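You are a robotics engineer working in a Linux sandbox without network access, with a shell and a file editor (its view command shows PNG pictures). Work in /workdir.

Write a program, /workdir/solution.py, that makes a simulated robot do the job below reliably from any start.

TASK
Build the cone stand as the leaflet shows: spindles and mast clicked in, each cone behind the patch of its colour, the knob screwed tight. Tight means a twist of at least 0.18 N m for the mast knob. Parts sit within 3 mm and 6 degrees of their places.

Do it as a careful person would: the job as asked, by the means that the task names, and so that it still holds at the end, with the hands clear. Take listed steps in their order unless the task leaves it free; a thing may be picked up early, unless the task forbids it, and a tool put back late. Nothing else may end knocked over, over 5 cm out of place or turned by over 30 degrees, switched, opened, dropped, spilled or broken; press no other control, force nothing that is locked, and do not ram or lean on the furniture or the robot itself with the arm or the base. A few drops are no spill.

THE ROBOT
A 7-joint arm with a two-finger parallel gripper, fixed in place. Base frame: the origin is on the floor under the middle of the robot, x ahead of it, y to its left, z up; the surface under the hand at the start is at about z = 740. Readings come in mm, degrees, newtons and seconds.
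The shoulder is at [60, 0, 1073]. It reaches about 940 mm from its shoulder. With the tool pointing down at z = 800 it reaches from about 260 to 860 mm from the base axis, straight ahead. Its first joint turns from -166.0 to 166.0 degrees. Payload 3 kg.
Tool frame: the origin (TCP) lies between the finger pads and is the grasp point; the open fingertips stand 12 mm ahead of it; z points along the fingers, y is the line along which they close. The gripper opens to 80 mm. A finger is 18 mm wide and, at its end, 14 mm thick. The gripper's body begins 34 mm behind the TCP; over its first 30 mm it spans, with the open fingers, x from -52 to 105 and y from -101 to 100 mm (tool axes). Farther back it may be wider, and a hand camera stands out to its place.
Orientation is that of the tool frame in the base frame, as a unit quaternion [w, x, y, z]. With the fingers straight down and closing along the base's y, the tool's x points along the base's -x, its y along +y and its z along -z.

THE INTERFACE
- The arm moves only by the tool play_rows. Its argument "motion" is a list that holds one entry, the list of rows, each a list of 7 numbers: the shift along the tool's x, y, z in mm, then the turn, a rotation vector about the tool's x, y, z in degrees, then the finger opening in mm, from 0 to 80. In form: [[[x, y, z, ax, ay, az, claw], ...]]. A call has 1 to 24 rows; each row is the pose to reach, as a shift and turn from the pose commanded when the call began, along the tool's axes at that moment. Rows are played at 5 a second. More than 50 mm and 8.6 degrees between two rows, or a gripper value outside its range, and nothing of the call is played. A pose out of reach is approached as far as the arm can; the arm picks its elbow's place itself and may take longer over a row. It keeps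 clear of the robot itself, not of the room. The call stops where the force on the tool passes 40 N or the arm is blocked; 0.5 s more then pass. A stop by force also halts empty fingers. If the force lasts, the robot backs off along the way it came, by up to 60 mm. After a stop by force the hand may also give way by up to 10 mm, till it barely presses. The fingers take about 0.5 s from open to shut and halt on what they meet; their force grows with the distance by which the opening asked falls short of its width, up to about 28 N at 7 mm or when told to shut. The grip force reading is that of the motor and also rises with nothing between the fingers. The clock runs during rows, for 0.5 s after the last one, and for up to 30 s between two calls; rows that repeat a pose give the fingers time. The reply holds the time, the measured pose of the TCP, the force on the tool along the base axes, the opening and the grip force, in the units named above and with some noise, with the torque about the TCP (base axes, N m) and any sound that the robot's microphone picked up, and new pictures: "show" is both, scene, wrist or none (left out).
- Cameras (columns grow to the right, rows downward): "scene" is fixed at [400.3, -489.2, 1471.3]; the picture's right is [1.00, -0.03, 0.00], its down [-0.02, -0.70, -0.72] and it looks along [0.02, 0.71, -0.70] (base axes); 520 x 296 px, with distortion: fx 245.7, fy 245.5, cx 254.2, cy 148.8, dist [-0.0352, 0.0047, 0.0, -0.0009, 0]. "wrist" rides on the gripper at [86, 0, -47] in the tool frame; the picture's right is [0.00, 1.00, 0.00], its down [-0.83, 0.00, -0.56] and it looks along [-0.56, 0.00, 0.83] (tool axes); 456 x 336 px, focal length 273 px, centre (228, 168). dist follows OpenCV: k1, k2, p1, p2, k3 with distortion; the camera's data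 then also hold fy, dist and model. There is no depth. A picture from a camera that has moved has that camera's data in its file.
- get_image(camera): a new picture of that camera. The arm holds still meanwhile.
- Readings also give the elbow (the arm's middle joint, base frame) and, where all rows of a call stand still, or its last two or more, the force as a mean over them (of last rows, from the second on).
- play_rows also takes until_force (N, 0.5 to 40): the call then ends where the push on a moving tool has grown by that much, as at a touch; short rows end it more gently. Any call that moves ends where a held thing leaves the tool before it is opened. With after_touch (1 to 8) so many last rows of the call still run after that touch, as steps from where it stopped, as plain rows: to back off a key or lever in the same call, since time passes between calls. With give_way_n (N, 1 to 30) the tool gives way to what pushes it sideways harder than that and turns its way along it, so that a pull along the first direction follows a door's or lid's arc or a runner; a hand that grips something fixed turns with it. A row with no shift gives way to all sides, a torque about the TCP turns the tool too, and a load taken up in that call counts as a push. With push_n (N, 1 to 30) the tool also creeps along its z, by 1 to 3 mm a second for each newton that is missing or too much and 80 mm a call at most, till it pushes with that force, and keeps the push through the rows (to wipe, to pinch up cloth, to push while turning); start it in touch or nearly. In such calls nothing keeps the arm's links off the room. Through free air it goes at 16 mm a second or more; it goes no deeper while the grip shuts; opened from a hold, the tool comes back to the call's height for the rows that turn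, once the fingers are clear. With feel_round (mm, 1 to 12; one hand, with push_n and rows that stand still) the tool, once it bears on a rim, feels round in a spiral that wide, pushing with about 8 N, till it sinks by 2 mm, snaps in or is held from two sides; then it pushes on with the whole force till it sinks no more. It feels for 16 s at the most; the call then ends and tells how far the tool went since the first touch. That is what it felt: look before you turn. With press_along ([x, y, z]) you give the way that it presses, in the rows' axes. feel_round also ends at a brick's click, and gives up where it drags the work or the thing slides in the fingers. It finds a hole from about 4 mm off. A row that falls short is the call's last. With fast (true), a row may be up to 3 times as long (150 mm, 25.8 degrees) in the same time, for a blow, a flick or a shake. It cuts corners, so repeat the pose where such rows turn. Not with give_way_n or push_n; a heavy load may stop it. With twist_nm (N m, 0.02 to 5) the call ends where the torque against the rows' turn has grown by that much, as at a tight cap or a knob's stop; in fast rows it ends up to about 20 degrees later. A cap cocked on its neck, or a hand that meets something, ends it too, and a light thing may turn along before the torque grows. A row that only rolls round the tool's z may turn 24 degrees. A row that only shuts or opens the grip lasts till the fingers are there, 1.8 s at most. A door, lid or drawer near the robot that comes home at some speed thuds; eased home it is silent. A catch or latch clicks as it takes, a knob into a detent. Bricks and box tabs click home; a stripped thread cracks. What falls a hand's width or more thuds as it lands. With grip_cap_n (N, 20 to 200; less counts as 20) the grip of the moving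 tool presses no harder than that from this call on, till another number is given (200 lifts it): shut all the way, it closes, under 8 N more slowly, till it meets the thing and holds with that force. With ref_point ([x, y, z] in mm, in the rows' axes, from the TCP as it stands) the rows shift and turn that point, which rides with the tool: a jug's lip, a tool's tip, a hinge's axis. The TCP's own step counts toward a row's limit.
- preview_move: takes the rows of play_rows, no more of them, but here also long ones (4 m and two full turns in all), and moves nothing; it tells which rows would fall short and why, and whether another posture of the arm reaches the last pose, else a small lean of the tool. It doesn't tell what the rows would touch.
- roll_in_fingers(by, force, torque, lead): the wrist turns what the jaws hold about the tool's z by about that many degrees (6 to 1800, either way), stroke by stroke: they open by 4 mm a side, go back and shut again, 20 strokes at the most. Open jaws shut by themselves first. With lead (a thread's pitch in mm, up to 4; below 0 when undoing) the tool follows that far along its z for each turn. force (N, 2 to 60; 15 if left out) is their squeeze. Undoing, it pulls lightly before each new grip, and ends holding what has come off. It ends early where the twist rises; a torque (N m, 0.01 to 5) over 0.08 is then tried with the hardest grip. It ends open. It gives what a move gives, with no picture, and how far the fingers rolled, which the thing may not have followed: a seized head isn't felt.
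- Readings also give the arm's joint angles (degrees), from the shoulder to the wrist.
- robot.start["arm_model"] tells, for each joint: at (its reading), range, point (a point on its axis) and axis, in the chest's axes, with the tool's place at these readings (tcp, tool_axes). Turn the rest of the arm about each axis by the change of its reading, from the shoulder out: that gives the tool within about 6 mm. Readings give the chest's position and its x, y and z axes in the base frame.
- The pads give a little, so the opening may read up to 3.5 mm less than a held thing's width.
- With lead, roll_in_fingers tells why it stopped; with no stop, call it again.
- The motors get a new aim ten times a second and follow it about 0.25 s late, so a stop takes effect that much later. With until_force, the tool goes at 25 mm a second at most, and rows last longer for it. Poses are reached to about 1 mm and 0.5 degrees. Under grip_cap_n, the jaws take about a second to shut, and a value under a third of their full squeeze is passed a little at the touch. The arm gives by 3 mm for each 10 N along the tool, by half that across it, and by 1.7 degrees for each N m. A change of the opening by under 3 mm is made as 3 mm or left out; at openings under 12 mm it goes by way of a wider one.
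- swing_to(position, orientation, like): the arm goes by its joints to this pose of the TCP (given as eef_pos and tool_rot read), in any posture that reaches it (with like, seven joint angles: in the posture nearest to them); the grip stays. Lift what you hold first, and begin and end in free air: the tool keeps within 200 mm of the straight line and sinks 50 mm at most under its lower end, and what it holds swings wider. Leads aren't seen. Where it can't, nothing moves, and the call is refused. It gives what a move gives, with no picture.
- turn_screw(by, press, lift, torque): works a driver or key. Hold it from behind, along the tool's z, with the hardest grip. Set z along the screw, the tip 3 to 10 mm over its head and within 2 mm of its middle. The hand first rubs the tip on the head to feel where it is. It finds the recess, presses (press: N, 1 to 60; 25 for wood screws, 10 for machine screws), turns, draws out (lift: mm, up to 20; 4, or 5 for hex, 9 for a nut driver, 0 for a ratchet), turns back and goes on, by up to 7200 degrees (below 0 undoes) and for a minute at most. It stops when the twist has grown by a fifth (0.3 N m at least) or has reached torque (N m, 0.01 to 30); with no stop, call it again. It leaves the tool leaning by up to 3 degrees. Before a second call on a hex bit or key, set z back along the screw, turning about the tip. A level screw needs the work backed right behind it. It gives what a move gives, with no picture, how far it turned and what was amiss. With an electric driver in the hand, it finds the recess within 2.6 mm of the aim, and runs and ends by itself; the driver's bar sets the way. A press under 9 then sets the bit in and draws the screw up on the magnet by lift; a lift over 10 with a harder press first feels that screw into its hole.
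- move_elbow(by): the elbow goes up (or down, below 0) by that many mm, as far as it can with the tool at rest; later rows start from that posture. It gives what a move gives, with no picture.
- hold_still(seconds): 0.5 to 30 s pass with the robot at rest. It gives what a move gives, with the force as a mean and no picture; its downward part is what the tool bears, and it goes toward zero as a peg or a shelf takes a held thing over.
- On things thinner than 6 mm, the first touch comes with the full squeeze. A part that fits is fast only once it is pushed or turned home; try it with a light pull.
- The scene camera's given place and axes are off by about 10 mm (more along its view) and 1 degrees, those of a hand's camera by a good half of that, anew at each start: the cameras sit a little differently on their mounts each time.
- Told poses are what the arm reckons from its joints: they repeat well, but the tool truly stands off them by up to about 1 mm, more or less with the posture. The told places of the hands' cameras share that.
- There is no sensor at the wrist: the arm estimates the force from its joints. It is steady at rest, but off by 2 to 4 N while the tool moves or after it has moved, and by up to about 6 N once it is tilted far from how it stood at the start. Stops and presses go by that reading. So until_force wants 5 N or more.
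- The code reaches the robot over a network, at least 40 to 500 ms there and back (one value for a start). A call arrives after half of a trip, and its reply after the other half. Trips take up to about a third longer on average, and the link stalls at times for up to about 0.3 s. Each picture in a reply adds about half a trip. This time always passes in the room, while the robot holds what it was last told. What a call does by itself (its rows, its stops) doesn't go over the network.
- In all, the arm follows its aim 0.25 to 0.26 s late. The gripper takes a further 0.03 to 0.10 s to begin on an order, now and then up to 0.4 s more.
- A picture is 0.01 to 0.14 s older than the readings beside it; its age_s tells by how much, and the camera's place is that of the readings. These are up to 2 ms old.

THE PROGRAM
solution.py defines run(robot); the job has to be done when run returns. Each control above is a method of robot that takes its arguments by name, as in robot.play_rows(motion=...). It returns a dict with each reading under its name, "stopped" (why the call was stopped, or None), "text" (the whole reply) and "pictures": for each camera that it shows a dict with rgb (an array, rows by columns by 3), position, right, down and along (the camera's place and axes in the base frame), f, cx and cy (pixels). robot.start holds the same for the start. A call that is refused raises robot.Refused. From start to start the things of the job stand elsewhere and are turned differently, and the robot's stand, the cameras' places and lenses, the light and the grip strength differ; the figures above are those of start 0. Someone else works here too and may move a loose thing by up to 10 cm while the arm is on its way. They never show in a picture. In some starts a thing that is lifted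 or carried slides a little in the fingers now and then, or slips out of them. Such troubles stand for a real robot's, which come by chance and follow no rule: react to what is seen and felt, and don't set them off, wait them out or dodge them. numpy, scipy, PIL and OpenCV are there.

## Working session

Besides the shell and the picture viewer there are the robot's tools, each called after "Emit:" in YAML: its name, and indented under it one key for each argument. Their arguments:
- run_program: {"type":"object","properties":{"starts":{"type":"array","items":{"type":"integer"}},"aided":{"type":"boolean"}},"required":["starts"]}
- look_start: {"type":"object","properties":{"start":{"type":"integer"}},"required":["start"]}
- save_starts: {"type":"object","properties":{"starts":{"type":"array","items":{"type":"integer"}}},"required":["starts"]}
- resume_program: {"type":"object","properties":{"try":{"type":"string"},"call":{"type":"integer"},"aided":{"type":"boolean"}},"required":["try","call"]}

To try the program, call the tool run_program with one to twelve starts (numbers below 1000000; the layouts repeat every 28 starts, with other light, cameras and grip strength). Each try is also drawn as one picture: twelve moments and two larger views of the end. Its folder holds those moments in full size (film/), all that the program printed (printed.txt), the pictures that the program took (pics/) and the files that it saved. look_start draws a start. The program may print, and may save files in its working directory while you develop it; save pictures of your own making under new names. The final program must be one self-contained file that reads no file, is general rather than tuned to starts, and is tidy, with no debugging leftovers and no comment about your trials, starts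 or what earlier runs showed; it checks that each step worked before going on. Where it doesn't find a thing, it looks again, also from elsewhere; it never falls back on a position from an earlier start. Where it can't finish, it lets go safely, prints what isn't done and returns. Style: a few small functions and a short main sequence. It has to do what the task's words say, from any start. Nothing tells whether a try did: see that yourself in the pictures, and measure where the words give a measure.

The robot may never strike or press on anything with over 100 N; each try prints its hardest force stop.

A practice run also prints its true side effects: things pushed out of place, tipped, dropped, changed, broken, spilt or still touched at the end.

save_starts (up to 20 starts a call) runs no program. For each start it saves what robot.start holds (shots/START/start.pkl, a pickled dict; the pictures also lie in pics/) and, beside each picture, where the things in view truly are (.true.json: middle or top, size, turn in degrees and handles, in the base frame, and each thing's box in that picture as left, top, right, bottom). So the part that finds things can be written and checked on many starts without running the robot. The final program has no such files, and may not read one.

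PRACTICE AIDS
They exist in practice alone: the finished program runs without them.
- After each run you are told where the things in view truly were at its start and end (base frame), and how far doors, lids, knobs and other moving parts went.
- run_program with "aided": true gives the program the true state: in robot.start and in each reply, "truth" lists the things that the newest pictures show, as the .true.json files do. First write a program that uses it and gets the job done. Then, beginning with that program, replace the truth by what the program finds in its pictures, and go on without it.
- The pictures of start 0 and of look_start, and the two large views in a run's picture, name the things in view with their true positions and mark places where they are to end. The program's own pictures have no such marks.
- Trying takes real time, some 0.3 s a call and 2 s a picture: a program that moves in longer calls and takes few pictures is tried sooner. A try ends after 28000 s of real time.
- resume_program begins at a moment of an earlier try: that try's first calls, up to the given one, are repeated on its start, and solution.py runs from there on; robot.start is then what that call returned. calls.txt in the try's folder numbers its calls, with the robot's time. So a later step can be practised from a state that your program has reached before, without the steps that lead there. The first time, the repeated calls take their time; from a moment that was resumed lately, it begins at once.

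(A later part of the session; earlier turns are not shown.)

```bash
cd /workdir && cat src/f_plan.py src/g_look.py
```

```text
# ---------------------------------------------------------------- planning

RISE = 45   # how far the hand keeps back from a part, and lifts it to draw it out of its stand
PLAY = 12   # how much wider than a part the fingers open
HOVER = 20  # how far above its entry a part is looked at
TIP = 1.5   # how far the fingertips stay above the ground
THIN = 6    # with a shorter strip of a part between the pads, the fingertips go right down to the ground

# start, end: the part's poses; hold: the tool in the part's frame; drop: how far above the end the part is let go;
# twist: how far the fingers turn the part about the vertical as they close
Grasp = namedtuple('Grasp', 'cost part start hold end drop twist', defaults=(np.inf, None, None, None, None, 0, 0))


def cheapest(grasps):
    return min(grasps, key=lambda grasp: grasp.cost, default=Grasp())


class Room:
    """The space that the things leave free."""

    def __init__(self, scene, without=None):
        self.scene = scene
        cloud = np.concatenate([np.zeros((0, 3)), *(thing.points() for thing in scene.things(without))])
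        self.cloud = np.asfortranarray(cloud[cloud[:, 2] > scene.ground(cloud, 1) + 1])

    def beside(self, pose, solids):
        """How far solids at a pose stay from the things."""
        points = np.asfortranarray(to_world(pose, skin(solids)))
        near = ((self.cloud > points.min(0) - 30) & (self.cloud < points.max(0) + 30)).all(1)
        return distance(solids, to_local(pose, self.cloud[near])).min(initial=30)

    def below(self, pose, solids):
        """How far solids at a pose stay above the ground."""
        points = to_world(pose, skin(solids))
        points = points[points[:, 2] < points[:, 2].min() + PLATE.high]
        return (points[:, 2] - self.scene.ground(points, 3)).min()

    def clearance(self, pose, solids):
        return min(self.beside(pose, solids), self.below(pose, solids))

    def hand_clearance(self, pose, gap):
        """How far the hand and the wrist stay from everything, but for the fingertips from the ground."""
        wrist = frame(wrist_of(pose), (bearing(pose[:3, 3]) + 90) * UP)
        body = min(self.clearance(pose, PALM), self.clearance(wrist, WRIST))
        return min(body - 2, self.beside(pose, fingers(gap)))

    def crowding(self, pose, gap):
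        """What it costs to have the hand there; infinite if it would touch something."""
        clearance = self.hand_clearance(pose, gap)
        bad_luck = sum(apart(pose, other) < 70 for other in self.scene.shunned)
        return 3 * ramp(clearance, 12, 0) + 2 * bad_luck if clearance > 1.5 else np.inf


def strain(pose, rise):
    """What it costs the arm to take a pose and to rise from it; infinite if it cannot."""
    reach = max(stretch(pose), stretch(raised(pose, rise)))
    if reach > FULL_REACH:
        return np.inf
    radius, _, _, roll, sideways, inwards = polar(pose)
    if not -100 < roll < 190 or -inwards > min(47, radius / 13) or tilt_of(pose) < 80:
        return np.inf
    lean = (np.hypot(sideways, inwards) + abs(sideways) / 2 + max(inwards, 0) / 2) / 16
    return np.interp(reach, (680, REACH, FULL_REACH), (0, 3, 9)) + ((roll - 45) / 135) ** 2 + lean


def variants(kind, pose):
    """A pose in those of its equal ways that leave its y, along which the fingers close, about level."""
    first = 0 if kind.repeat else heading(pose[2, :3])
    turned = [pose @ spin(first + turn) for turn in range(0, 360, kind.repeat or 15)]
    return [pose for pose in turned if abs(pose[2, 1]) < (.25 if kind.repeat else .1)]


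def starts_of(part):
    """The equal ways in which a part lies; a fallen spindle has no top."""
    ways = [part.pose] + [end_for_end(SPINDLE, part.pose)] * (part.kind is SPINDLE and is_fallen_rod(part))
    return [pose for way in ways for pose in variants(part.kind, way)]


def squared(start, hold, twist):
    """How a part lies once fingers that close on it askew have turned it square."""
    spot = to_world(start, hold[:3, 3])
    return frame(spot, twist * UP) @ frame(-spot) @ start


def girth(kind, hold):
    """How far a part reaches to both sides between the fingers."""
    local = to_local(hold, skin(kind.solids))
    return 2 * abs(local[(abs(local[:, 0]) < 13) & (local[:, 2] < 13), 1]).max(initial=kind.width / 2)


def opening_for(part, pose):
    """How wide the fingers open to come down round a part."""
    return girth(part.kind, np.linalg.inv(part.pose) @ pose) + PLAY


def bite(room, kind, start, hold, opening, deeper=0):
    """The tool's pose for a hold with the fingertips kept off the ground, and the strip of the part between the pads."""
    pose, body = start @ hold, kind.solids[0]
    pose = raised(pose, max(0, TIP - room.below(pose, fingers(kind.width - 1, (opening - kind.width) / 2))))
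    x = 0 if body.round else np.clip(hold[0, 3], 2 - body.a, body.a - 2)
    line = to_world(start, np.arange(body.low, body.high, .25)[:, None] * UP + (x, 0, 0))
    return pose, np.sum(distance(PAD, to_local(pose, line + UP * deeper)) < 0) / 4


def picking(room, part, start, hold, twist=0):
    """The grasp that takes a part with a hold, and its cost."""
    kind, square = part.kind, squared(start, hold, twist)
    opening = opening_for(part, square @ hold)
    pose, strip = bite(room, kind, square, hold, opening)
    if strip < THIN:
        _, strip = bite(room, kind, square, hold, opening, TIP)
    if strip < 3.5 or opening > 80 or distance(PALM, to_local(pose, part.points())).min() < 2:
        return Grasp()
    crowding = room.crowding(pose, opening)
    for back in (RISE / 2, RISE) if crowding < np.inf else ():
        crowding = max(crowding, room.crowding(pose @ frame(-back * UP), opening))
    lever = length((pose[:3, 3] - to_world(square, UP * kind.solids[0].high / 2))[:2])
    cost = strain(pose, RISE) + crowding + 4 * ramp(strip, 10, 3) + 20 * abs(start[2, 1]) + lever / 20 + abs(twist) / 10
    return Grasp(cost, part, start, np.linalg.inv(square) @ pose, twist=twist)


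def placing(room, taking, ends, mounting, limit=np.inf):
    """The cheapest way to go on from the taking of a part to one of the ends."""
    best, kind, width = Grasp(limit), taking.part.kind, girth(taking.part.kind, taking.hold)
    entry, slack, price = (kind.entry, kind.slack, 1 / 12) if mounting else (0, 42, 1 / 3)
    for end in sorted(ends, key=lambda end: strain(raised(end @ taking.hold, slack), 0)):
        for drop in range(0, slack + 1, 3):
            pose = raised(end @ taking.hold, drop)
            cost = taking.cost + strain(pose, max(0, entry + HOVER - drop)) + drop * price
            if cost < best.cost and room.below(pose, fingers(width, PLAY / 2)) > -.5:
                cost += room.crowding(pose, width + PLAY)
                best = cheapest([best, taking._replace(cost=cost, end=end, drop=drop)])
            elif cost == np.inf and drop == 0 and strain(raised(pose, slack), 0) == np.inf:
                break
    return best if best.cost < limit else Grasp()


def grip_spots(part, mounting):
    """Where a part may be held: a fallen cone anywhere along it, a long part too if it is only to be put elsewhere."""
    kind = part.kind
    if kind.name == CONE.name and tilt_of(part.pose) > 20:
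        return [(0, 0, z) for z in (kind.grip, 60, 40, 24)]
    if mounting or not kind.long:
        return [(0, 0, kind.grip)]
    if kind is BAR:
        return [(x, 0, kind.grip) for x in (-100, -50, 0, 50, 100)]
    return [(0, 0, z) for z in np.linspace(8, kind.grip, 5)]


def plan(scene, part, end, mounting=True, limit=np.inf):
    """The cheapest way to take a part and bring it to a pose; its cost is infinite if there is none under the limit."""
    room, kind, best = Room(scene, part), part.kind, Grasp(limit)
    starts, ends = starts_of(part), variants(kind, end)
    if mounting and kind is SPINDLE and is_fallen_rod(part) and abs(tilt_of(part.pose) - 90) > 2:
        return Grasp()  # propped up, it cannot be measured well enough for its hole
    tilts = (0,) if mounting and kind is KNOB else range(-180, 180, 5)
    holds = [hand_pose(spot, 0, tilt) for tilt in tilts for spot in grip_spots(part, mounting)]
    leans = [[180 - max((tilt_of(pose @ hold) for pose in poses[:4]), default=0) for poses in (starts, ends)] for hold in holds]
    for (first, second), hold in sorted(zip(leans, holds), key=lambda entry: sum(entry[0])):
        if first > 65 or second > 100 or (first + second) / 16 > best.cost:
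            continue
        taking = Grasp(best.cost - second / 16)
        for effort, start in sorted(((strain(start @ hold, RISE), start) for start in starts), key=lambda entry: entry[0]):
            if effort < taking.cost:
                taking = cheapest([taking, picking(room, part, start, hold)])
        if taking.part:
            best = cheapest([best, placing(room, taking, ends, mounting, best.cost)])
    return best if best.cost < limit else Grasp()


def spare_places(scene, part, tilt):
    """Free level places where a part could lie at a tilt, the handier ones first."""
    room, kind, options = Room(scene, None if part.in_stand else part), part.kind, []
    rest, lies = resting(kind, tilt, 0), heading(part.pose[:3, 2 if tilt_of(part.pose) > 45 else 0])
    for spot in scene.spots():
        space = length((room.cloud - spot)[:, :2]).min()
        effort = abs(radius_of(spot) - 600) + .4 * length(spot - part.middle) - 4 * min(space, 110)
        for turn in range(-180, 180, 30) if tilt or kind.repeat else (0,):
            options.append((effort + .3 * abs(turn), frame(spot, (0, 0, lies + turn)) @ rest))
    for _, pose in sorted(options, key=lambda option: option[0]):
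        points = to_world(pose, skin(kind.solids))
        if np.ptp([scene.ground(points, margin) for margin in (-8, 20)]) == 0 and room.beside(pose, kind.solids) >= 20:
            yield pose


def any_taking(room, part, limit=np.inf):
    """The cheapest way to get hold of a part at all, if need be with the fingers askew to it."""
    best, kind = Grasp(limit), part.kind
    twists = (0, -20, 20, -40, 40, -55, 55) + (() if kind.long else (-70, 70, 90))
    for twist, start, tilt in product(twists, starts_of(part), range(-180, 180, 5)):
        for hold in (hand_pose(spot, 0, tilt) for spot in grip_spots(part, False)):
            pose = squared(start, hold, twist) @ hold
            if tilt_of(pose) > 115 and abs(twist) / 10 + strain(pose, RISE) < best.cost:
                best = cheapest([best, picking(room, part, start, hold, twist)])
    return best if best.cost < limit else Grasp()


def plan_detour(scene, part, seat):
    """A way to put a part down where it can be taken to its seat; failing that, nearer to upright or just elsewhere."""
    room, kind, best, home = Room(scene, part), part.kind, Grasp(), part.pose
    taking = any_taking(room, part)
    for tilt in kind.lays if taking.part else ():
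        last_resort = 50 + tilt / 3 if tilt < tilt_of(home) - 20 else 100
        for pose in islice(spare_places(scene, part, tilt), 30):
            part.pose = pose
            onward = min(plan(scene, part, seat, limit=best.cost - taking.cost).cost, last_resort)
            part.pose, onward = home, onward + length((pose - home)[:3, 3]) / 80
            there = placing(room, taking, variants(kind, pose), False, best.cost - onward)
            there = cheapest([there, plan(scene, part, pose, False, min(there.cost, best.cost - onward))])
            best = cheapest([best, there._replace(cost=there.cost + onward)])
    return best


def landings(room, part, direction):
    """Poses of the shut fingers just behind a part, from which they can push it one way, with their costs."""
    points, across = part.points(), np.cross(UP, direction)
    for share, yaw, tilt in product((0, -.2, .2, -.35, .35), range(0, 360, 30), range(-45, 46, 15)):
        over = hand_pose(points.mean(0) + share * np.ptp(points @ across) * across, heading(direction) + yaw, tilt)
        over = raised(over, TIP - room.below(over, fingers(0)))
        behind = (frame(-back * direction) @ over for back in range(12, 400, 3))
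        pose = next(pose for pose in behind if distance(fingers(0) + PALM, to_local(pose, points)).min() > 3)
        pose = raised(pose, max(0, TIP - room.below(pose, fingers(0))))
        if distance(fingers(0), to_local(frame(12 * direction) @ pose, points)).min() < -1.5:
            yield 5 * abs(share) + pushing(room, pose) + room.crowding(raised(pose, RISE / 2), 0), pose


def perches(room, part):
    """Poses of the shut fingers on top of a fallen rod, from which they can drag it, with their costs."""
    points = part.points()
    for spot, yaw, tilt in product(grip_spots(part, False), range(0, 360, 30), range(-30, 31, 10)):
        over = hand_pose(to_world(part.pose, spot), yaw, tilt) @ frame(-FINGERTIP * UP)
        above = (raised(over, height) for height in range(200))
        pose = next(pose for pose in above if distance(fingers(0) + PALM, to_local(pose, points)).min() > 0)
        if distance(PALM, to_local(pose, points)).min() > 5:
            yield 4 + pushing(room, pose) + room.crowding(raised(pose, RISE / 2), 0), raised(pose, -4)


def pushing(room, pose):
    """What it costs to have the shut fingers at a pose near the ground."""
    return strain(pose, RISE) + room.crowding(pose, 0) if room.below(pose, fingers(0)) > TIP / 2 else np.inf


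def nudges(room, part):
    """The ways in which a part may be pushed or dragged, each with the poses that the fingers may start from."""
    along = heading(part.pose[:3, 2 if tilt_of(part.pose) > 30 and part.kind is not BAR else 0])
    for turn in range(0, 360, 90 if part.kind.long else 45):
        direction = spin(along + turn)[:3, 0]
        yield direction, list(landings(room, part, direction))
    tops = list(perches(room, part)) if is_fallen_rod(part) else []
    for turn in (0, 20, -20, 180, 160, -160):
        yield spin(along + turn)[:3, 0], tops


def plan_push(scene, part):
    """The first and last pose of the shut fingers that slide a part to where it can be taken; None if there are none."""
    room, points, least, best = Room(scene, part), part.points(), np.inf, None
    tight = min(2, room.beside(part.pose, part.solids)) - 2
    for direction, starts in nudges(room, part):
        starts = sorted(starts, key=lambda entry: entry[0])
        for shift in np.arange(15, 331, 15)[:, None] * direction:
            slide, rise = frame(shift + 4 * direction), (scene.ground(points + shift) - points[:, 2]).max()
            starts = [(cost, pose) for cost, pose in starts if cost < least and pushing(room, slide @ pose) < np.inf]
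            moved = Thing(part.kind, frame(shift + rise * UP) @ part.pose)
            if not starts or rise > 4 or room.beside(moved.pose, moved.solids) < tight:
                break
            cost, start = starts[0][0] + length(shift) / 50, starts[0][1]
            cost += any_taking(room, moved, least - cost).cost
            if cost < least:
                least, best = cost, (start, slide @ start)
    return best


# ---------------------------------------------------------------- looking round

def travel(arm, scene, target):
    """Goes across to a pose and down; what it carries, it lifts only where and as far as things are in the way."""
    room, gap = Room(scene), max(arm.opening, arm.gap)

    def clear(pose):
        return (min(room.hand_clearance(pose, gap), room.below(pose, fingers(gap))) > 12
                and (not arm.held or room.clearance(pose @ arm.in_hand, arm.held.solids) > HOVER - 3))

    def level(pose, height):
        return within_reach(raised(pose, height - pose[2, 3]))

    arm.tend_posture()
    stations, height = [arm.pose, *way(arm.pose, target, 12)], arm.pose[2, 3]
    for here, ahead in zip(stations, stations[1:]):
        needed = height if arm.held else max(height, target[2, 3])
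        while needed < 1180 and not (clear(level(here, needed)) and clear(level(ahead, needed))):
            needed += 20
        if needed > height:
            arm.go(level(here, height))
            arm.go(level(here, needed))
            height = needed
    arm.go(level(target, height))
    arm.go(target)


def look_from(arm, scene, poses):
    """Pictures from the poses, each raised as far as the things under it need."""
    views, room = [], Room(scene)
    for pose in poses:
        while room.hand_clearance(within_reach(pose), 80) < 20:
            pose = raised(pose, 15)
        travel(arm, scene, within_reach(pose))
        views.append(arm.look())
    return views


def sweep(arm, scene, shift=0):
    """Pictures of the whole table round the base, from an outer and an inner arc."""
    azimuths = bearing(scene.base.middle) + shift + np.arange(-50, 51, 20)
    return look_from(arm, scene, [*(from_polar(745, azimuth, 1050, 180, 0, -27) for azimuth in azimuths),
                                  *(from_polar(475, azimuth, 1065, 0, 0, 12) for azimuth in azimuths[::-1])])


def look_round(arm, scene, place, height, rolls=(-60, 20, 100, 180)):
    """Pictures of a place from all sides."""
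    radius = np.clip(radius_of(place), 380, 740)
    return look_from(arm, scene, [from_polar(radius, bearing(place), height, roll) for roll in rolls])


def seek_base(arm, scene):
    """Swings the camera over the table, from where the hand is, till the base shows."""
    start, views = bearing(arm.pose[:3, 3]), []
    for turn in (0, 25, 50, -25, -50, 75, 100, -75, 12, 37, -12, -37):
        azimuth = np.clip(start - np.copysign(1, start) * turn, -140, 140)
        views += look_from(arm, scene, [from_polar(665, azimuth, 1090, 180, 0, -27)])
        if scene.find_base(views[-2:], arm.pose[:3, 3], 400, MOUNT_DOUBT):
            return
    raise Trouble('the base is not in sight')


def survey(arm, scene):
    """Finds the base, sets the camera right by it and finds all else; returns the cone for each slot."""
    seek_base(arm, scene)
    views = sweep(arm, scene) + look_round(arm, scene, scene.base.middle, 1025)
    if not scene.find_base(views, scene.base.middle, 220, MOUNT_DOUBT):
        raise Trouble('the base cannot be measured')
    close = look_round(arm, scene, scene.base.middle, 925, (180, 100, 20, -60))
    fit(scene.base, views + close, [], BASE_DOUBT, (3, 2, 2), mount=MOUNT_DOUBT)
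    scene.table = scene.base.pose[2, 3]
    cones = scene.learn_colours(views + close)
    scene.find_boards(views, 650)
    scene.missing = [*cones.values(), MAST, *[HOLDER] * 4, *[SPINDLE] * 4, *[DISH] * 4, BAR, KNOB]
    scene.find_missing(views, scene.base.middle, 650)
    scene.find_leaflet(views, 750)
    return cones


def take_stock(arm, scene, place):
    """Looks again at the things round a place, and farther afield for what is missing."""
    views = look_round(arm, scene, place, 1010)
    for thing in [thing for thing in scene.loose if length((thing.middle - place)[:2]) < 200]:
        if scene.in_sight(thing, views) and not scene.confirm(thing, views, .55):
            scene.forget(thing)
    if scene.in_sight(scene.base, views) and not scene.confirm(scene.base, views):
        follow_base(arm, scene)
    search(arm, scene, views, place, NEARBY)
    for shift in (10, -5):
        if scene.missing:
            views += sweep(arm, scene, shift)
            search(arm, scene, views, scene.base.middle, 650)


def search(arm, scene, views, centre, radius):
    """Finds missing parts in the views; one that seems to have fallen gets a closer look from all sides."""
    for _ in range(3):
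        fallen = [part for part in scene.find_missing(views, centre, radius)
                  if tilt_of(part.pose) > 5 or part.kind.stand and not part.in_stand]
        for part in fallen:
            views += look_round(arm, scene, part.middle, part.points()[:, 2].max() + 160)
            if scene.examine(part, views[-4:]) < .55 or not scene.may_lie(part, 4):
                scene.forget(part)
                scene.refuted += [part] * 2
        if all(part in scene.loose for part in fallen):
            return


def follow_base(arm, scene):
    """Finds the base again, as it may have been moved."""
    views = look_round(arm, scene, scene.base.middle, 1080 if arm.held else 1010)
    if not scene.confirm(scene.base, views) and not scene.find_base(views, scene.base.middle, 300):
        raise Trouble('the base is not in sight')
```

```bash
cd /workdir && cat src/h_skills.py src/i_main.py; cat tail_dbg.py
```

```text
# ---------------------------------------------------------------- handling

def pick(arm, scene, grasp):
    """Takes a part, after a last look at it, and lifts it."""
    part, kind = grasp.part, grasp.part.kind
    pose = squared(grasp.start, grasp.hold, grasp.twist) @ grasp.hold
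    part.pose, arm.opening = grasp.start, opening_for(part, pose)
    travel(arm, scene, pose @ frame(-RISE * UP))
    views = [arm.look()]
    if (kind is DISH or kind is MAST and tilt_of(part.pose) > 20) and scene.lies_reversed(part, views):
        raise Trouble(f'the {kind.name} lies the other way round')
    if not scene.confirm(part, views):
        raise Lost(part)
    shift = to_local(grasp.start, part.middle) - to_local(part.pose, part.middle)
    if kind is SPINDLE and is_fallen_rod(part):  # one view tells no more than that it is there
        part.pose, shift = grasp.start, shift * (0, 1, 0)
    if length(shift) > 5:
        raise Trouble(f'the {kind.name} has shifted')
    square = squared(part.pose, grasp.hold, grasp.twist)
    pose, strip = bite(Room(scene, part), kind, square, grasp.hold, arm.opening)
    arm.go(pose @ frame(-RISE * UP))
    if not arm.feel(pose):
        arm.settle(pose)
        if strip < THIN:
            arm.play([raised(pose, -TIP - .5)] * 3)
    elif apart(arm.pose, pose) > 4:
        raise Lost(part)
    arm.open(0)
    least, most = kind.width - min(5, kind.width / 3), girth(kind, grasp.hold) + min(5, kind.width / 3)
    if arm.gap < least or arm.gap > most and not grasp.twist:
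        scene.refuted.append(part)
        raise Lost(part)
    scene.take_up(part)
    arm.held, arm.origin, arm.in_hand = part, part.pose, np.linalg.inv(grasp.hold)
    arm.in_hand[:3, 3] += row(arm.pose, square @ grasp.hold)[:3] * (1, 0, 1)
    if arm.feel(raised(arm.pose, RISE), 20):
        raise Trouble(f'the {kind.name} does not come free')
    if tilt_of(arm.origin) > 20:
        arm.look()


def carrying_to(arm, pose, height=0):
    """The pose of the tool that has the held part so high above a pose."""
    return raised(pose, height) @ np.linalg.inv(arm.in_hand)


def let_go(arm):
    arm.held = None
    arm.open(max(arm.gap, arm.opening) + PLAY)
    arm.rise(RISE)


def set_down(arm, scene, pose, drop=0):
    """Puts the held part on a free place."""
    part = arm.held
    travel(arm, scene, carrying_to(arm, pose, RISE))
    arm.look()
    if apart(arm.pose, carrying_to(arm, pose, RISE)) < 25:
        arm.go(carrying_to(arm, pose, RISE))
    arm.feel(raised(arm.pose, (drop or -2) - RISE), 6)
    part.pose = pose
    scene.loose.append(part)
    scene.shunned.append(arm.pose)
    let_go(arm)


def push_aside(arm, scene, start, end):
    """Slides a part along the ground with the shut fingers, behind it or pressed on top of it."""
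    arm.open(0)
    travel(arm, scene, raised(start, RISE))
    if arm.feel(start) and apart(arm.pose, start) < 12:
        arm.play([raised(arm.pose, -2.5)] * 2)
    if apart(arm.pose, start) < 12:
        arm.feel(end @ np.linalg.inv(start) @ arm.pose, 12)
    arm.rise(RISE)


def draw_base_in(arm, scene):
    """Slides the base a little nearer, by its square boss, if its farthest hole is hard to reach."""
    far = max(to_world(scene.base.pose, [(x, 0, 0) for x in SLOTS]), key=radius_of)
    inwards, points = -spin(bearing(far))[:3, 0], scene.base.points()
    shifts = [shift for shift in (15, 24, 33, 42) if shift < radius_of(far) - 835
              and all(thing.distance(points + shift * inwards).min() > 8 for thing in scene.boards + scene.things(scene.base))]
    if not shifts:
        return
    holds = [scene.base.pose @ hand_pose(UP * BASE.grip, yaw, tilt) for yaw in (0, 180) for tilt in range(-30, 31, 10)]
    pose, arm.opening = min(holds, key=lambda pose: strain(pose, RISE)), BASE.width + PLAY
    travel(arm, scene, raised(pose, RISE))
    if scene.confirm(scene.base, [arm.look()]) and not arm.feel(pose):
        arm.open(0)
        arm.feel(frame(shifts[-1] * inwards) @ arm.pose, 15)
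        scene.base.pose = frame(arm.pose[:3, 3] * (1, 1, 0) - pose[:3, 3] * (1, 1, 0)) @ scene.base.pose
    let_go(arm)
    follow_base(arm, scene)


# ---------------------------------------------------------------- mounting

BESIDE = ((0, 1), (0, -1), (1, 0), (-1, 0), (1, 1), (1, -1), (-1, -1), (-1, 1), (0, 2), (0, -2), (2, 0), (-2, 0))


def hover(arm, scene, grasp, on_base):
    """Brings the held part over its place, with part and base freshly measured; returns the grasp as it then is."""
    kind = arm.held.kind
    for _ in range(5):
        seat = scene.base.pose @ on_base
        end = min(variants(kind, seat), key=lambda end: apart(end, grasp.end))
        if apart(carrying_to(arm, end), grasp.end @ grasp.hold) > 8:
            grasp = placing(Room(scene), grasp._replace(hold=np.linalg.inv(arm.in_hand)), variants(kind, seat), True)
            if grasp.cost == np.inf:
                raise Trouble(f'the {kind.name} cannot be brought to its place as it is held')
            end = grasp.end
        travel(arm, scene, carrying_to(arm, end, kind.entry + HOVER))
        view = arm.look()
        if scene.in_sight(scene.base, [view]) and not scene.confirm(scene.base, [view]):
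            follow_base(arm, scene)
            continue
        end = scene.base.pose @ on_base @ np.linalg.inv(seat) @ end
        if apart(arm.pose, carrying_to(arm, end, kind.entry + HOVER)) < 8:
            return grasp._replace(end=end)
    raise Trouble(f'the {kind.name} does not stay put in the hand')


def lower(arm, seat, drop):
    """Lowers the held part straight towards its seat, till it is there or bears on something."""
    above = carrying_to(arm, seat, arm.held.kind.entry + 5)
    if not arm.feel(above):
        arm.settle(above, arm.in_hand[:3, 3])
        arm.feel(carrying_to(arm, seat, drop or -1))


def insert(arm, seat, drop):
    """Tells whether the held part went in. If it bears, it feels round; a rod would swing, and is tried beside."""
    part, kind = arm.held, arm.held.kind

    def inside():
        return arm.clicked or (part.pose - seat)[2, 3] < (kind.entry - 4 if kind.stand else max(kind.slack + 4, kind.entry / 2))

    arm.go(carrying_to(arm, seat, kind.entry + HOVER))
    lower(arm, seat, drop)
    for force in (16, 28) if tilt_of(arm.origin) < 20 else (12,):
        if kind.stand and not inside():
            arm.push(force)
    if not kind.stand and not inside():
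        arm.push(8, feel_round=3)
    for offset in BESIDE:
        if kind.stand and not inside():
            arm.play([raised(arm.pose, 6)] * 2)
            lower(arm, frame(1.4 * spin(heading(arm.pose[:3, 1]))[:3, :2] @ offset) @ seat, drop)
    return inside()


def screw_tight(arm):
    """Turns the knob till the twist reaches the torque; tells whether it did."""
    arm.held = None
    for _ in range(5):
        arm.take(arm.robot.roll_in_fingers(by=1080, force=15, torque=TIGHT, lead=1))
        if arm.stopped:
            break
    return 'torque' in str(arm.stopped)


def fit_in(arm, scene, grasp, on_base):
    """Puts the held part in its place, makes it fast and lets go; tells whether it is fast."""
    kind, arm.clicked = arm.held.kind, False
    for attempt in range(3):
        if attempt == 2:
            follow_base(arm, scene)
        grasp = hover(arm, scene, grasp, on_base)
        if insert(arm, grasp.end, grasp.drop):
            break
        if arm.feel(raised(arm.pose, HOVER), 10):
            break
    else:
        raise Trouble(f'the {kind.name} does not go in')
    for force in (16, 25):
        if kind.stand and not arm.clicked and (arm.held.pose - grasp.end)[2, 3] > -4:
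            arm.push(force)
    return screw_tight(arm) if kind is KNOB else arm.clicked or not kind.stand


def press_top(arm, scene, part):
    """Presses a standing part down with the shut fingers; tells whether it clicked."""
    top = to_world(part.pose, UP * part.kind.solids[-1].high)
    poses = [hand_pose(top, bearing(top) + yaw, tilt) @ frame(-FINGERTIP * UP)
             for yaw, tilt in [(yaw, 0) for yaw in range(-60, 181, 30)] + [(0, tilt) for tilt in range(5, 46, 5)]]
    room = Room(scene, part)
    pose = min(poses, key=lambda pose: strain(pose, HOVER) + room.crowding(pose, 0))
    arm.open(0)
    travel(arm, scene, raised(pose, HOVER))
    if arm.feel(raised(pose, -7)):
        for force in (20, 30, 30):
            if not arm.clicked:
                arm.push(force)
        if not arm.clicked:
            arm.feel(raised(arm.pose, -12), 30)
    arm.rise(RISE)
    return arm.clicked


def is_seated(arm, scene, part):
    """Whether a look, or else a look from all sides, shows a mounted part at its place."""
    return scene.shows_seated(part, [arm.look()]) or scene.shows_seated(part, look_round(arm, scene, part.middle, 1010))


def mount(arm, scene, grasp):
    """Takes a part, puts it in its place on the base, makes it fast and checks it."""
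    part, on_base = grasp.part, np.linalg.inv(scene.base.pose) @ grasp.end
    pick(arm, scene, grasp)
    try:
        fast = fit_in(arm, scene, grasp, on_base)
    except Lost:
        if length((part.pose - scene.base.pose @ on_base)[:2, 3]) > 15:
            raise
        fast = part.kind is not KNOB and (arm.clicked or not part.kind.stand)
    let_go(arm)
    scene.mounted.append((part, on_base))
    if not is_seated(arm, scene, part):
        raise Lost(part)
    if not fast and not (screw_again(arm, scene, part) if part.kind is KNOB else press_top(arm, scene, part)):
        raise Lost(part)


def screw_again(arm, scene, knob):
    """Takes hold of the knob on its stud and tightens it; tells whether it got tight."""
    poses = [pose @ hand_pose(UP * KNOB.grip, 0) for pose in variants(KNOB, knob.pose)]
    pose, arm.opening = min(poses, key=lambda pose: strain(pose, RISE)), KNOB.width + PLAY
    travel(arm, scene, raised(pose, RISE))
    tight = not arm.feel(raised(pose, 2)) and screw_tight(arm)
    let_go(arm)
    return tight and is_seated(arm, scene, knob)


# ---------------------------------------------------------------- the job

RETRIES = 12  # how many setbacks and detours a step may take


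def leaflet_steps(scene, cones):
    """The leaflet's steps, each a list of parts and their places along the base, the farthest first."""
    slots = sorted(SLOTS, key=lambda x: -radius_of(to_world(scene.base.pose, (x, 0, 0))))
    rows = [[(kind, x) for x in slots] for kind in (SPINDLE, DISH, HOLDER)]
    return [*rows, [(cones[x], x) for x in slots], [(MAST, 0)], [(BAR, 0)], [(KNOB, 0)]]


def choose(scene, planner, step, parts):
    """The first entry of a step that the planner finds a grasp for, and the best: cheap, and with a short way to go."""
    for kind, x in step:
        seat = scene.base.pose @ frame((x, 0, kind.seat))
        grasps = [planner(scene, part, seat) for part in parts if part.kind is kind]
        grasps = [grasp._replace(cost=grasp.cost + length(grasp.part.middle - seat[:3, 3]) / 40) for grasp in grasps if grasp.part]
        if grasps:
            return (kind, x), cheapest(grasps)
    return None, None


def advance(arm, scene, step):
    """Mounts one part of a step, or else puts one to where it can be taken better; first what lies by the base."""
    parts = [part for part in scene.loose if any(part.kind is kind for kind, _ in step)]
    urgent = [part for part in parts if tilt_of(part.pose) > 20 and scene.base.distance(part.middle) < 80]
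    for group, planner in product((urgent, [part for part in parts if part not in urgent]), (plan, plan_detour)):
        entry, grasp = choose(scene, planner, step, group)
        if grasp and planner is plan:
            mount(arm, scene, grasp)
            return step.remove(entry)
        if grasp:
            pick(arm, scene, grasp)
            set_down(arm, scene, grasp.end, grasp.drop)
            return take_stock(arm, scene, grasp.part.middle)
    dislodge(arm, scene, [part for part in parts if not part.in_stand])


def dislodge(arm, scene, parts):
    """Pushes one of the parts to where it can be taken; if none can be pushed, they are looked for anew."""
    for part in parts:
        push = plan_push(scene, part)
        if push:
            push_aside(arm, scene, *push)
            scene.forget(part)
            return take_stock(arm, scene, arm.pose[:3, 3])
    for part in parts:
        scene.refuted.append(part)
        scene.forget(part)
    raise Trouble('the next part is not to be had')


def free_hand(arm, scene):
    """Puts a held part back where it lay, and draws the hand up."""
    if arm.held:
        set_down(arm, scene, arm.origin)
    else:
        let_go(arm)


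def work_off(arm, scene, step):
    """Mounts the parts of a step; after a setback it frees the hand and takes stock."""
    place = None
    for _ in range(len(step) + RETRIES):
        try:
            if place is not None:
                free_hand(arm, scene)
                take_stock(arm, scene, place)
                place = None
            advance(arm, scene, step)
        except Lost as lost:
            print(f'Setback: {lost}.')
            place = lost.part.middle
            scene.forget(lost.part)
        except Trouble as trouble:
            print(f'Setback: {trouble}.')
            place = (arm.origin if arm.held else arm.pose)[:3, 3]
            scene.shunned.append(arm.pose)
        if not step:
            return
    raise Trouble('too many setbacks')


def inspect(arm, scene):
    """Draws the hand clear, and looks at the finished stand from all sides."""
    views = look_round(arm, scene, scene.base.middle, 1060)
    scene.confirm(scene.base, views)
    for part, _ in scene.mounted:
        if part.kind not in (SPINDLE, DISH, HOLDER) and not scene.shows_seated(part, views):
            raise Trouble(f'a {part.kind.name} does not show at its place')


def run(robot):
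    scene = Scene()
    arm = Arm(robot, scene.camera)
    steps = [[(replace(BASE, name='everything'), 0)]]
    try:
        steps = leaflet_steps(scene, survey(arm, scene))
        if scene.missing:
            take_stock(arm, scene, scene.base.middle)
        draw_base_in(arm, scene)
        for step in steps:
            work_off(arm, scene, step)
        inspect(arm, scene)
        print('The cone stand is built.')
    except (Trouble, robot.Refused) as trouble:
        print(f'Stopped: {trouble}. Not done:', ', '.join(kind.name for step in steps for kind, _ in step) or 'the last check')
        with suppress(Trouble, robot.Refused):
            free_hand(arm, scene)


# ================= development logging =================
import pickle, time, sys, traceback, random
np.set_printoptions(precision=1, suppress=True, linewidth=200)
LOG, EV, G = [], open('ev.txt', 'w'), {'n': 0, 'truth': [], 'tag': 'survey', 'drops': {}}
NM = {'base': 'cone stand base', 'dish': 'cone dish', 'holder': 'cone holder', 'cone': 'overlock cone', 'spindle': 'spindle', 'mast': 'square mast', 'guide bar': 'thread guide bar', 'knob': 'mast knob'}
def ev(*a): print(f"[{G['n']}]", *a, file=EV, flush=True)
def vs(t):
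    T = [x for x in G['truth'] if x['name'] == NM.get(t.kind.name)]
    if not T: return ''
    x = min(T, key=lambda x: length(x['centre'] - t.middle))
    return f"true{x['centre'] - t.middle} T{x['tilt']}" if length(x['centre'] - t.middle) < 120 else ''
def pk(t): return (t.kind.name, t.kind.colour, [tuple(s) for s in t.kind.solids], t.pose, t.in_stand)
_take = Arm.take
def take(self, r):
    G['n'] += 1; G['arm'] = self
    if 'truth' in r and r.get('pictures'): G['truth'] = r['truth']
    if r.get('stopped') or r.get('heard'): ev('   ', str(r.get('stopped')).replace('the force on the tool changed by as much as was asked', 'touch')[:60], r.get('heard') or '', r['eef_pos'], 'F', r['wrist_force'], 'gap', r['finger_gap'])
    _take(self, r)
Arm.take = take
_look = Arm.look
def look(self):
    before = self.in_hand; held0 = pk(self.held) if self.held else None; G['q'] = []
    v = _look(self); r = self.reply; sc = G.get('scene')
    LOG.append(dict(n=G['n'], tag=G['tag'], pic=r['pictures']['wrist'], truth=r.get('truth'), tool=self.pose, gap=self.gap, error=self.camera.error, white=self.camera.white, joints=r['joint angles'], in_hand0=before,
                    things=[pk(t) for t in sc.things()] if sc else [], held=pk(self.held) if self.held else None, boards=[pk(t) for t in sc.boards] if sc else []))
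    if self.held:
        d = self.in_hand @ np.linalg.inv(before)
        ev('  hand', f"#{len(LOG)-1} q{G['q'][0]:.2f}/{max(G['q']):.2f} n{len(G['q'])}", row(frame(), d), 'gap', self.gap, vs(self.held))
    return v
Arm.look = look
_fit = fit
def fit(thing, views, *a, **k):
    m, R = thing.middle, thing.pose; q = _fit(thing, views, *a, **k); who = sys._getframe(1).f_code.co_name
    if who == 'adjust': who = sys._getframe(2).f_code.co_name
    if who == 'measure_held': G['q'].append(q)
    if who in ('shows_seated', 'survey', 'find_base') or who == 'confirm' and (len(views) == 1 or q < .6 or thing.kind is BASE):
        ev(' ', who, thing.kind.name, f'#{len(LOG)-1} q{q:.2f}', thing.middle - m, Rotation.from_matrix(thing.pose[:3, :3] @ R[:3, :3].T).as_rotvec(degrees=True), vs(thing))
    return q
_trace = trace
def trace(rod, views, *a):
    m = rod.middle; q = _trace(rod, views, *a)
    if sys._getframe(2).f_code.co_name == 'confirm': ev('  confirm', rod.kind.name, f'#{len(LOG)-1} q{q:.2f}', rod.middle - m, vs(rod))
    return q
_find = Scene.find
def find(self, kind, views, *a):
    n = len(self.loose); _find(self, kind, views, *a)
    if G['tag'] != 'survey' or kind in self.missing:
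        ev('  find', kind.name, f'#{len(LOG)-1}', [f'{t.middle} T{tilt_of(t.pose):.0f} {vs(t)}' for t in self.loose[n:]], 'MISSING' * (kind in self.missing),
           [(x['centre'], x['tilt']) for x in G['truth'] if x['name'] == NM[kind.name]] if kind in self.missing else '')
Scene.find = find
_examine = Scene.examine
def examine(self, thing, views):
    q = _examine(self, thing, views)
    if sys._getframe(1).f_code.co_name == 'search': ev('  close', thing.kind.name, f'#{len(LOG)-1} q{q:.2f}', thing.middle, f'T{tilt_of(thing.pose):.0f}')
    return q
Scene.examine = examine
_lower = lower
def lower(arm, seat, drop):
    _lower(arm, seat, drop)
    if sys._getframe(1).f_locals.get('offset'): ev('  peck', sys._getframe(1).f_locals['offset'], (arm.held.pose - seat)[2, 3].round(1))
_pick = pick
def pick(arm, scene, g):
    s, p = squared(g.start, g.hold, g.twist) @ g.hold, raised(g.end @ g.hold, g.drop); a, b = polar(s), polar(p); G['tag'] = g.part.kind.name
    ev(f"{g.part.kind.name.upper()} t={arm.reply['t']} at{g.part.middle} T{tilt_of(g.start):.0f}>{tilt_of(g.end):.0f} c{g.cost:.1f} lean{180-tilt_of(s):.0f}/{180-tilt_of(p):.0f} r{a[0]:.0f}/{a[3]:.0f}>{b[0]:.0f}/{b[3]:.0f} s{stretch(s):.0f}/{stretch(p):.0f} d{g.drop:.0f} tw{g.twist} q3={arm.reply['joint angles'][2]}")
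    _pick(arm, scene, g); ev('  gap', arm.gap)
_push = Arm.push
def push(self, force, **k):
    z = self.pose[:3, 3].copy(); _push(self, force, **k); ev('  push', force, k, self.pose[:3, 3] - z, 'F after', self.reply['wrist_force'], 'clicked', self.clicked)
Arm.push = push
_insert = insert
def insert(arm, seat, drop):
    ok = _insert(arm, seat, drop); ev('  in', ok, (arm.held.pose - seat)[:3, 3], arm.reply['wrist_force']); return ok
_push_aside = push_aside
def push_aside(arm, scene, a, b):
    ev('PUSH ASIDE ##', a[:3, 3], b[:3, 3], polar(a)); _push_aside(arm, scene, a, b)
_elbow = Arm.tend_posture
def tend_posture(self):
    q = self.reply['joint angles']; _elbow(self)
    if q != self.reply['joint angles']: ev('  elbow', q, self.reply['joint angles'])
Arm.tend_posture = tend_posture
_init = Scene.__init__
def init(self): _init(self); G['scene'] = self
Scene.__init__ = init
_print = print
def print(*a, **k):
    if 'file' not in k:
        _print(f"[{G['n']}] ##", *a, file=EV, flush=True)
        if a[0].startswith('Setback'): return
    _print(*a, **k)
_run = run
def run(robot):
    G['rng'] = random.Random(str(robot.start['pictures']['wrist']['rgb'].sum()))
    try: _run(robot)
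    finally: pickle.dump(LOG, open('log.pkl', 'wb')); ev('end', G['arm'].reply['t'], round(time.process_time()))
```

```bash
cd /workdir && cat t82.py; ls runs | tail -30; sed -n '1,400p' runs/025_start61/ev.txt | awk -F'[][]' '$2>=285 && $2<=350' | cut -c1-220
```

```text
from off import *
ims=[]
for a in sys.argv[1:]:
    run,ks=a.split(':'); L=raw(run)
    for k in map(int,ks.split(',')):
        d=L[k]; cam=Camera(); cam.error=d['error']; v=View(d['pic'],cam,d['tool'],d['gap']); im=v.rgb[:,:,::-1].copy()
        t=[thing_of(t) for t in L[max(k,25)]['things'] if t[0]=='leaflet'][0]; P=t.points(); P=P[to_local(v.pose,P)[:,2]>20]
        for u in v.project(P): cv2.circle(im,(int(u[0]),int(u[1])),0,(0,0,255),-1)
        cv2.putText(im,f'{run[-2:]}:{k}',(4,16),0,.6,(255,0,0),2); ims.append(im)
    print(run,t.pose[:3,3],heading(t.pose[:3,0]),[x for d in L[:23] for x in d['truth'] or [] if 'eaflet' in x['name']][:1]); del L
mont(ims,'v/a.png',4,.85)
021_start8
022_start31
022_start32
022_start35
022_start38
022_start39
022_start42
022_start45
022_start47
022_start49
022_start51
022_start52
022_start54
023_start7
024_start1
024_start10
025_start56
025_start57
025_start58
025_start61
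025_start62
025_start64
025_start65
025_start68
025_start71
025_start74
025_start76
025_start78
026_start76
027_start76
[293]   confirm spindle #74 q0.59 [0.6 0.5 0. ] true[-0.3 -0.8  0.2] T90
[293]   confirm base #74 q0.68 [-0.2  0.3 -0. ] [ 0.   0.  -0.1] true[ 1.3 -0.4  0.5] T0
[293] SPINDLE t=786.6 at[377.3 330.8 751.8] T90>0 c18.6 lean15/75 r453/81>624/111 s376/527 d0 tw0 q3=-3.6
[296]   confirm spindle #75 q0.74 [-3.   3.4 -0.6] true[ 2.7 -4.2  0.9] T90
[299]     stopped in row 3: the force on the tool passed its limit at   [393.2, 307.5, 762.0] F [0.4, -0.8, 2.0] gap 18.6
[302]   hand #76 q0.00/0.00 n1 [ 0.  0.  0.  0.  0. -0.] gap 6.6 true[ 0.3 -0.4  0.9] T90
[302]   gap 6.6
[311]   hand #77 q0.00/0.00 n1 [ 0.  0.  0.  0.  0. -0.] gap 6.6 true[-0.3  0.8  0.3] T180
[311]   confirm base #77 q0.83 [ 1.5 -0.9  0.2] [0.  0.  0.1] true[-0.3  0.5  0.4] T0
[314]     stopped in row 15: touch; the commanded pose now lies on the  [658.1, 183.1, 823.1] F [-0.2, 1.5, 1.9] gap 6.6
[314]   in True [0.  0.3 1.1] [-0.2, 1.5, 1.9]
[315]     None snap [658.0, 183.1, 822.0] F [-1.9, 1.5, 15.9] gap 6.6
[316]   push 16 {} [-0.1 -0.1 -1.1] F after [-0.5, 1.6, 4.8] clicked True
[319]   shows_seated spindle #78 q0.79 [-0.4  0.1 -0.2] [-0.5 -0.5 -0. ] true[-0.4  0.6  0.4] T180
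[319] SPINDLE t=848.3 at[652.7 440.3 743.6] T90>90 c15.2 lean0/0 r724/-19>442/56 s645/369 d0 tw40 q3=-67.0
[320]   elbow [92.0, 74.5, -67.0, 115.2, -20.4, 32.6, -62.7] [38.0, 38.2, -5.2, 109.7, -84.1, 72.2, -33.7]
[323]   confirm spindle #79 q0.87 [-1.9  2.  -0.6] 
[331]   hand #80 q0.00/0.00 n1 [ 0. -0.  0.  0.  0.  0.] gap 6.6 
[331]   gap 6.6
[335]   hand #81 q0.00/0.00 n1 [ 0. -0.  0.  0.  0.  0.] gap 6.6 
[336]     stopped in row 22: touch; the commanded pose now lies on the  [380.4, 304.1, 761.2] F [-0.7, 0.9, 0.6] gap 6.6
[339]   elbow [4.8, 19.0, 33.1, 146.3, -30.9, 20.2, -33.8] [19.5, 16.7, 20.4, 147.2, -18.7, 18.0, -42.7]
[344]   elbow [2.2, -15.1, 43.5, 140.5, 13.5, 51.2, 49.6] [30.3, -11.4, 16.0, 140.7, 4.2, 50.2, 56.6]
[350]   confirm spindle #85 q0.61 [-1.4  8.8 -0.6] 
[350]   confirm base #85 q0.64 [-1.4  0.7 -0.1] [ 0.  0. -0.] true[ 1.1 -0.2  0.4] T0
[350] SPINDLE t=957.0 at[374.2 340.8 750.5] T90>0 c18.3 lean0/90 r447/56>557/-97 s374/537 d0 tw0 q3=-6.4
```

```bash
cd /workdir && OMP_NUM_THREADS=1 python3 t82.py 025_start61:70,72,73,74,78,79,80,81,82,83,84,85; grep -n -i "leaflet\|side eff" runs/025_start61/*.txt | head; ls runs/025_start61 runs/025_start61/film
```

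```text
025_start61 [570.25 617.49 739.71] 30.653498967060276 []
runs/025_start61:
calls.txt
ev.txt
film
film.png
log.pkl
pics
printed.txt
solution.py

runs/025_start61/film:
00_0s.png
01_76s.png
02_143s.png
03_312s.png
04_630s.png
05_978s.png
06_1213s.png
07_1665s.png
08_2272s.png
09_2946s.png
10_3296s.png
11_3766s.png
```

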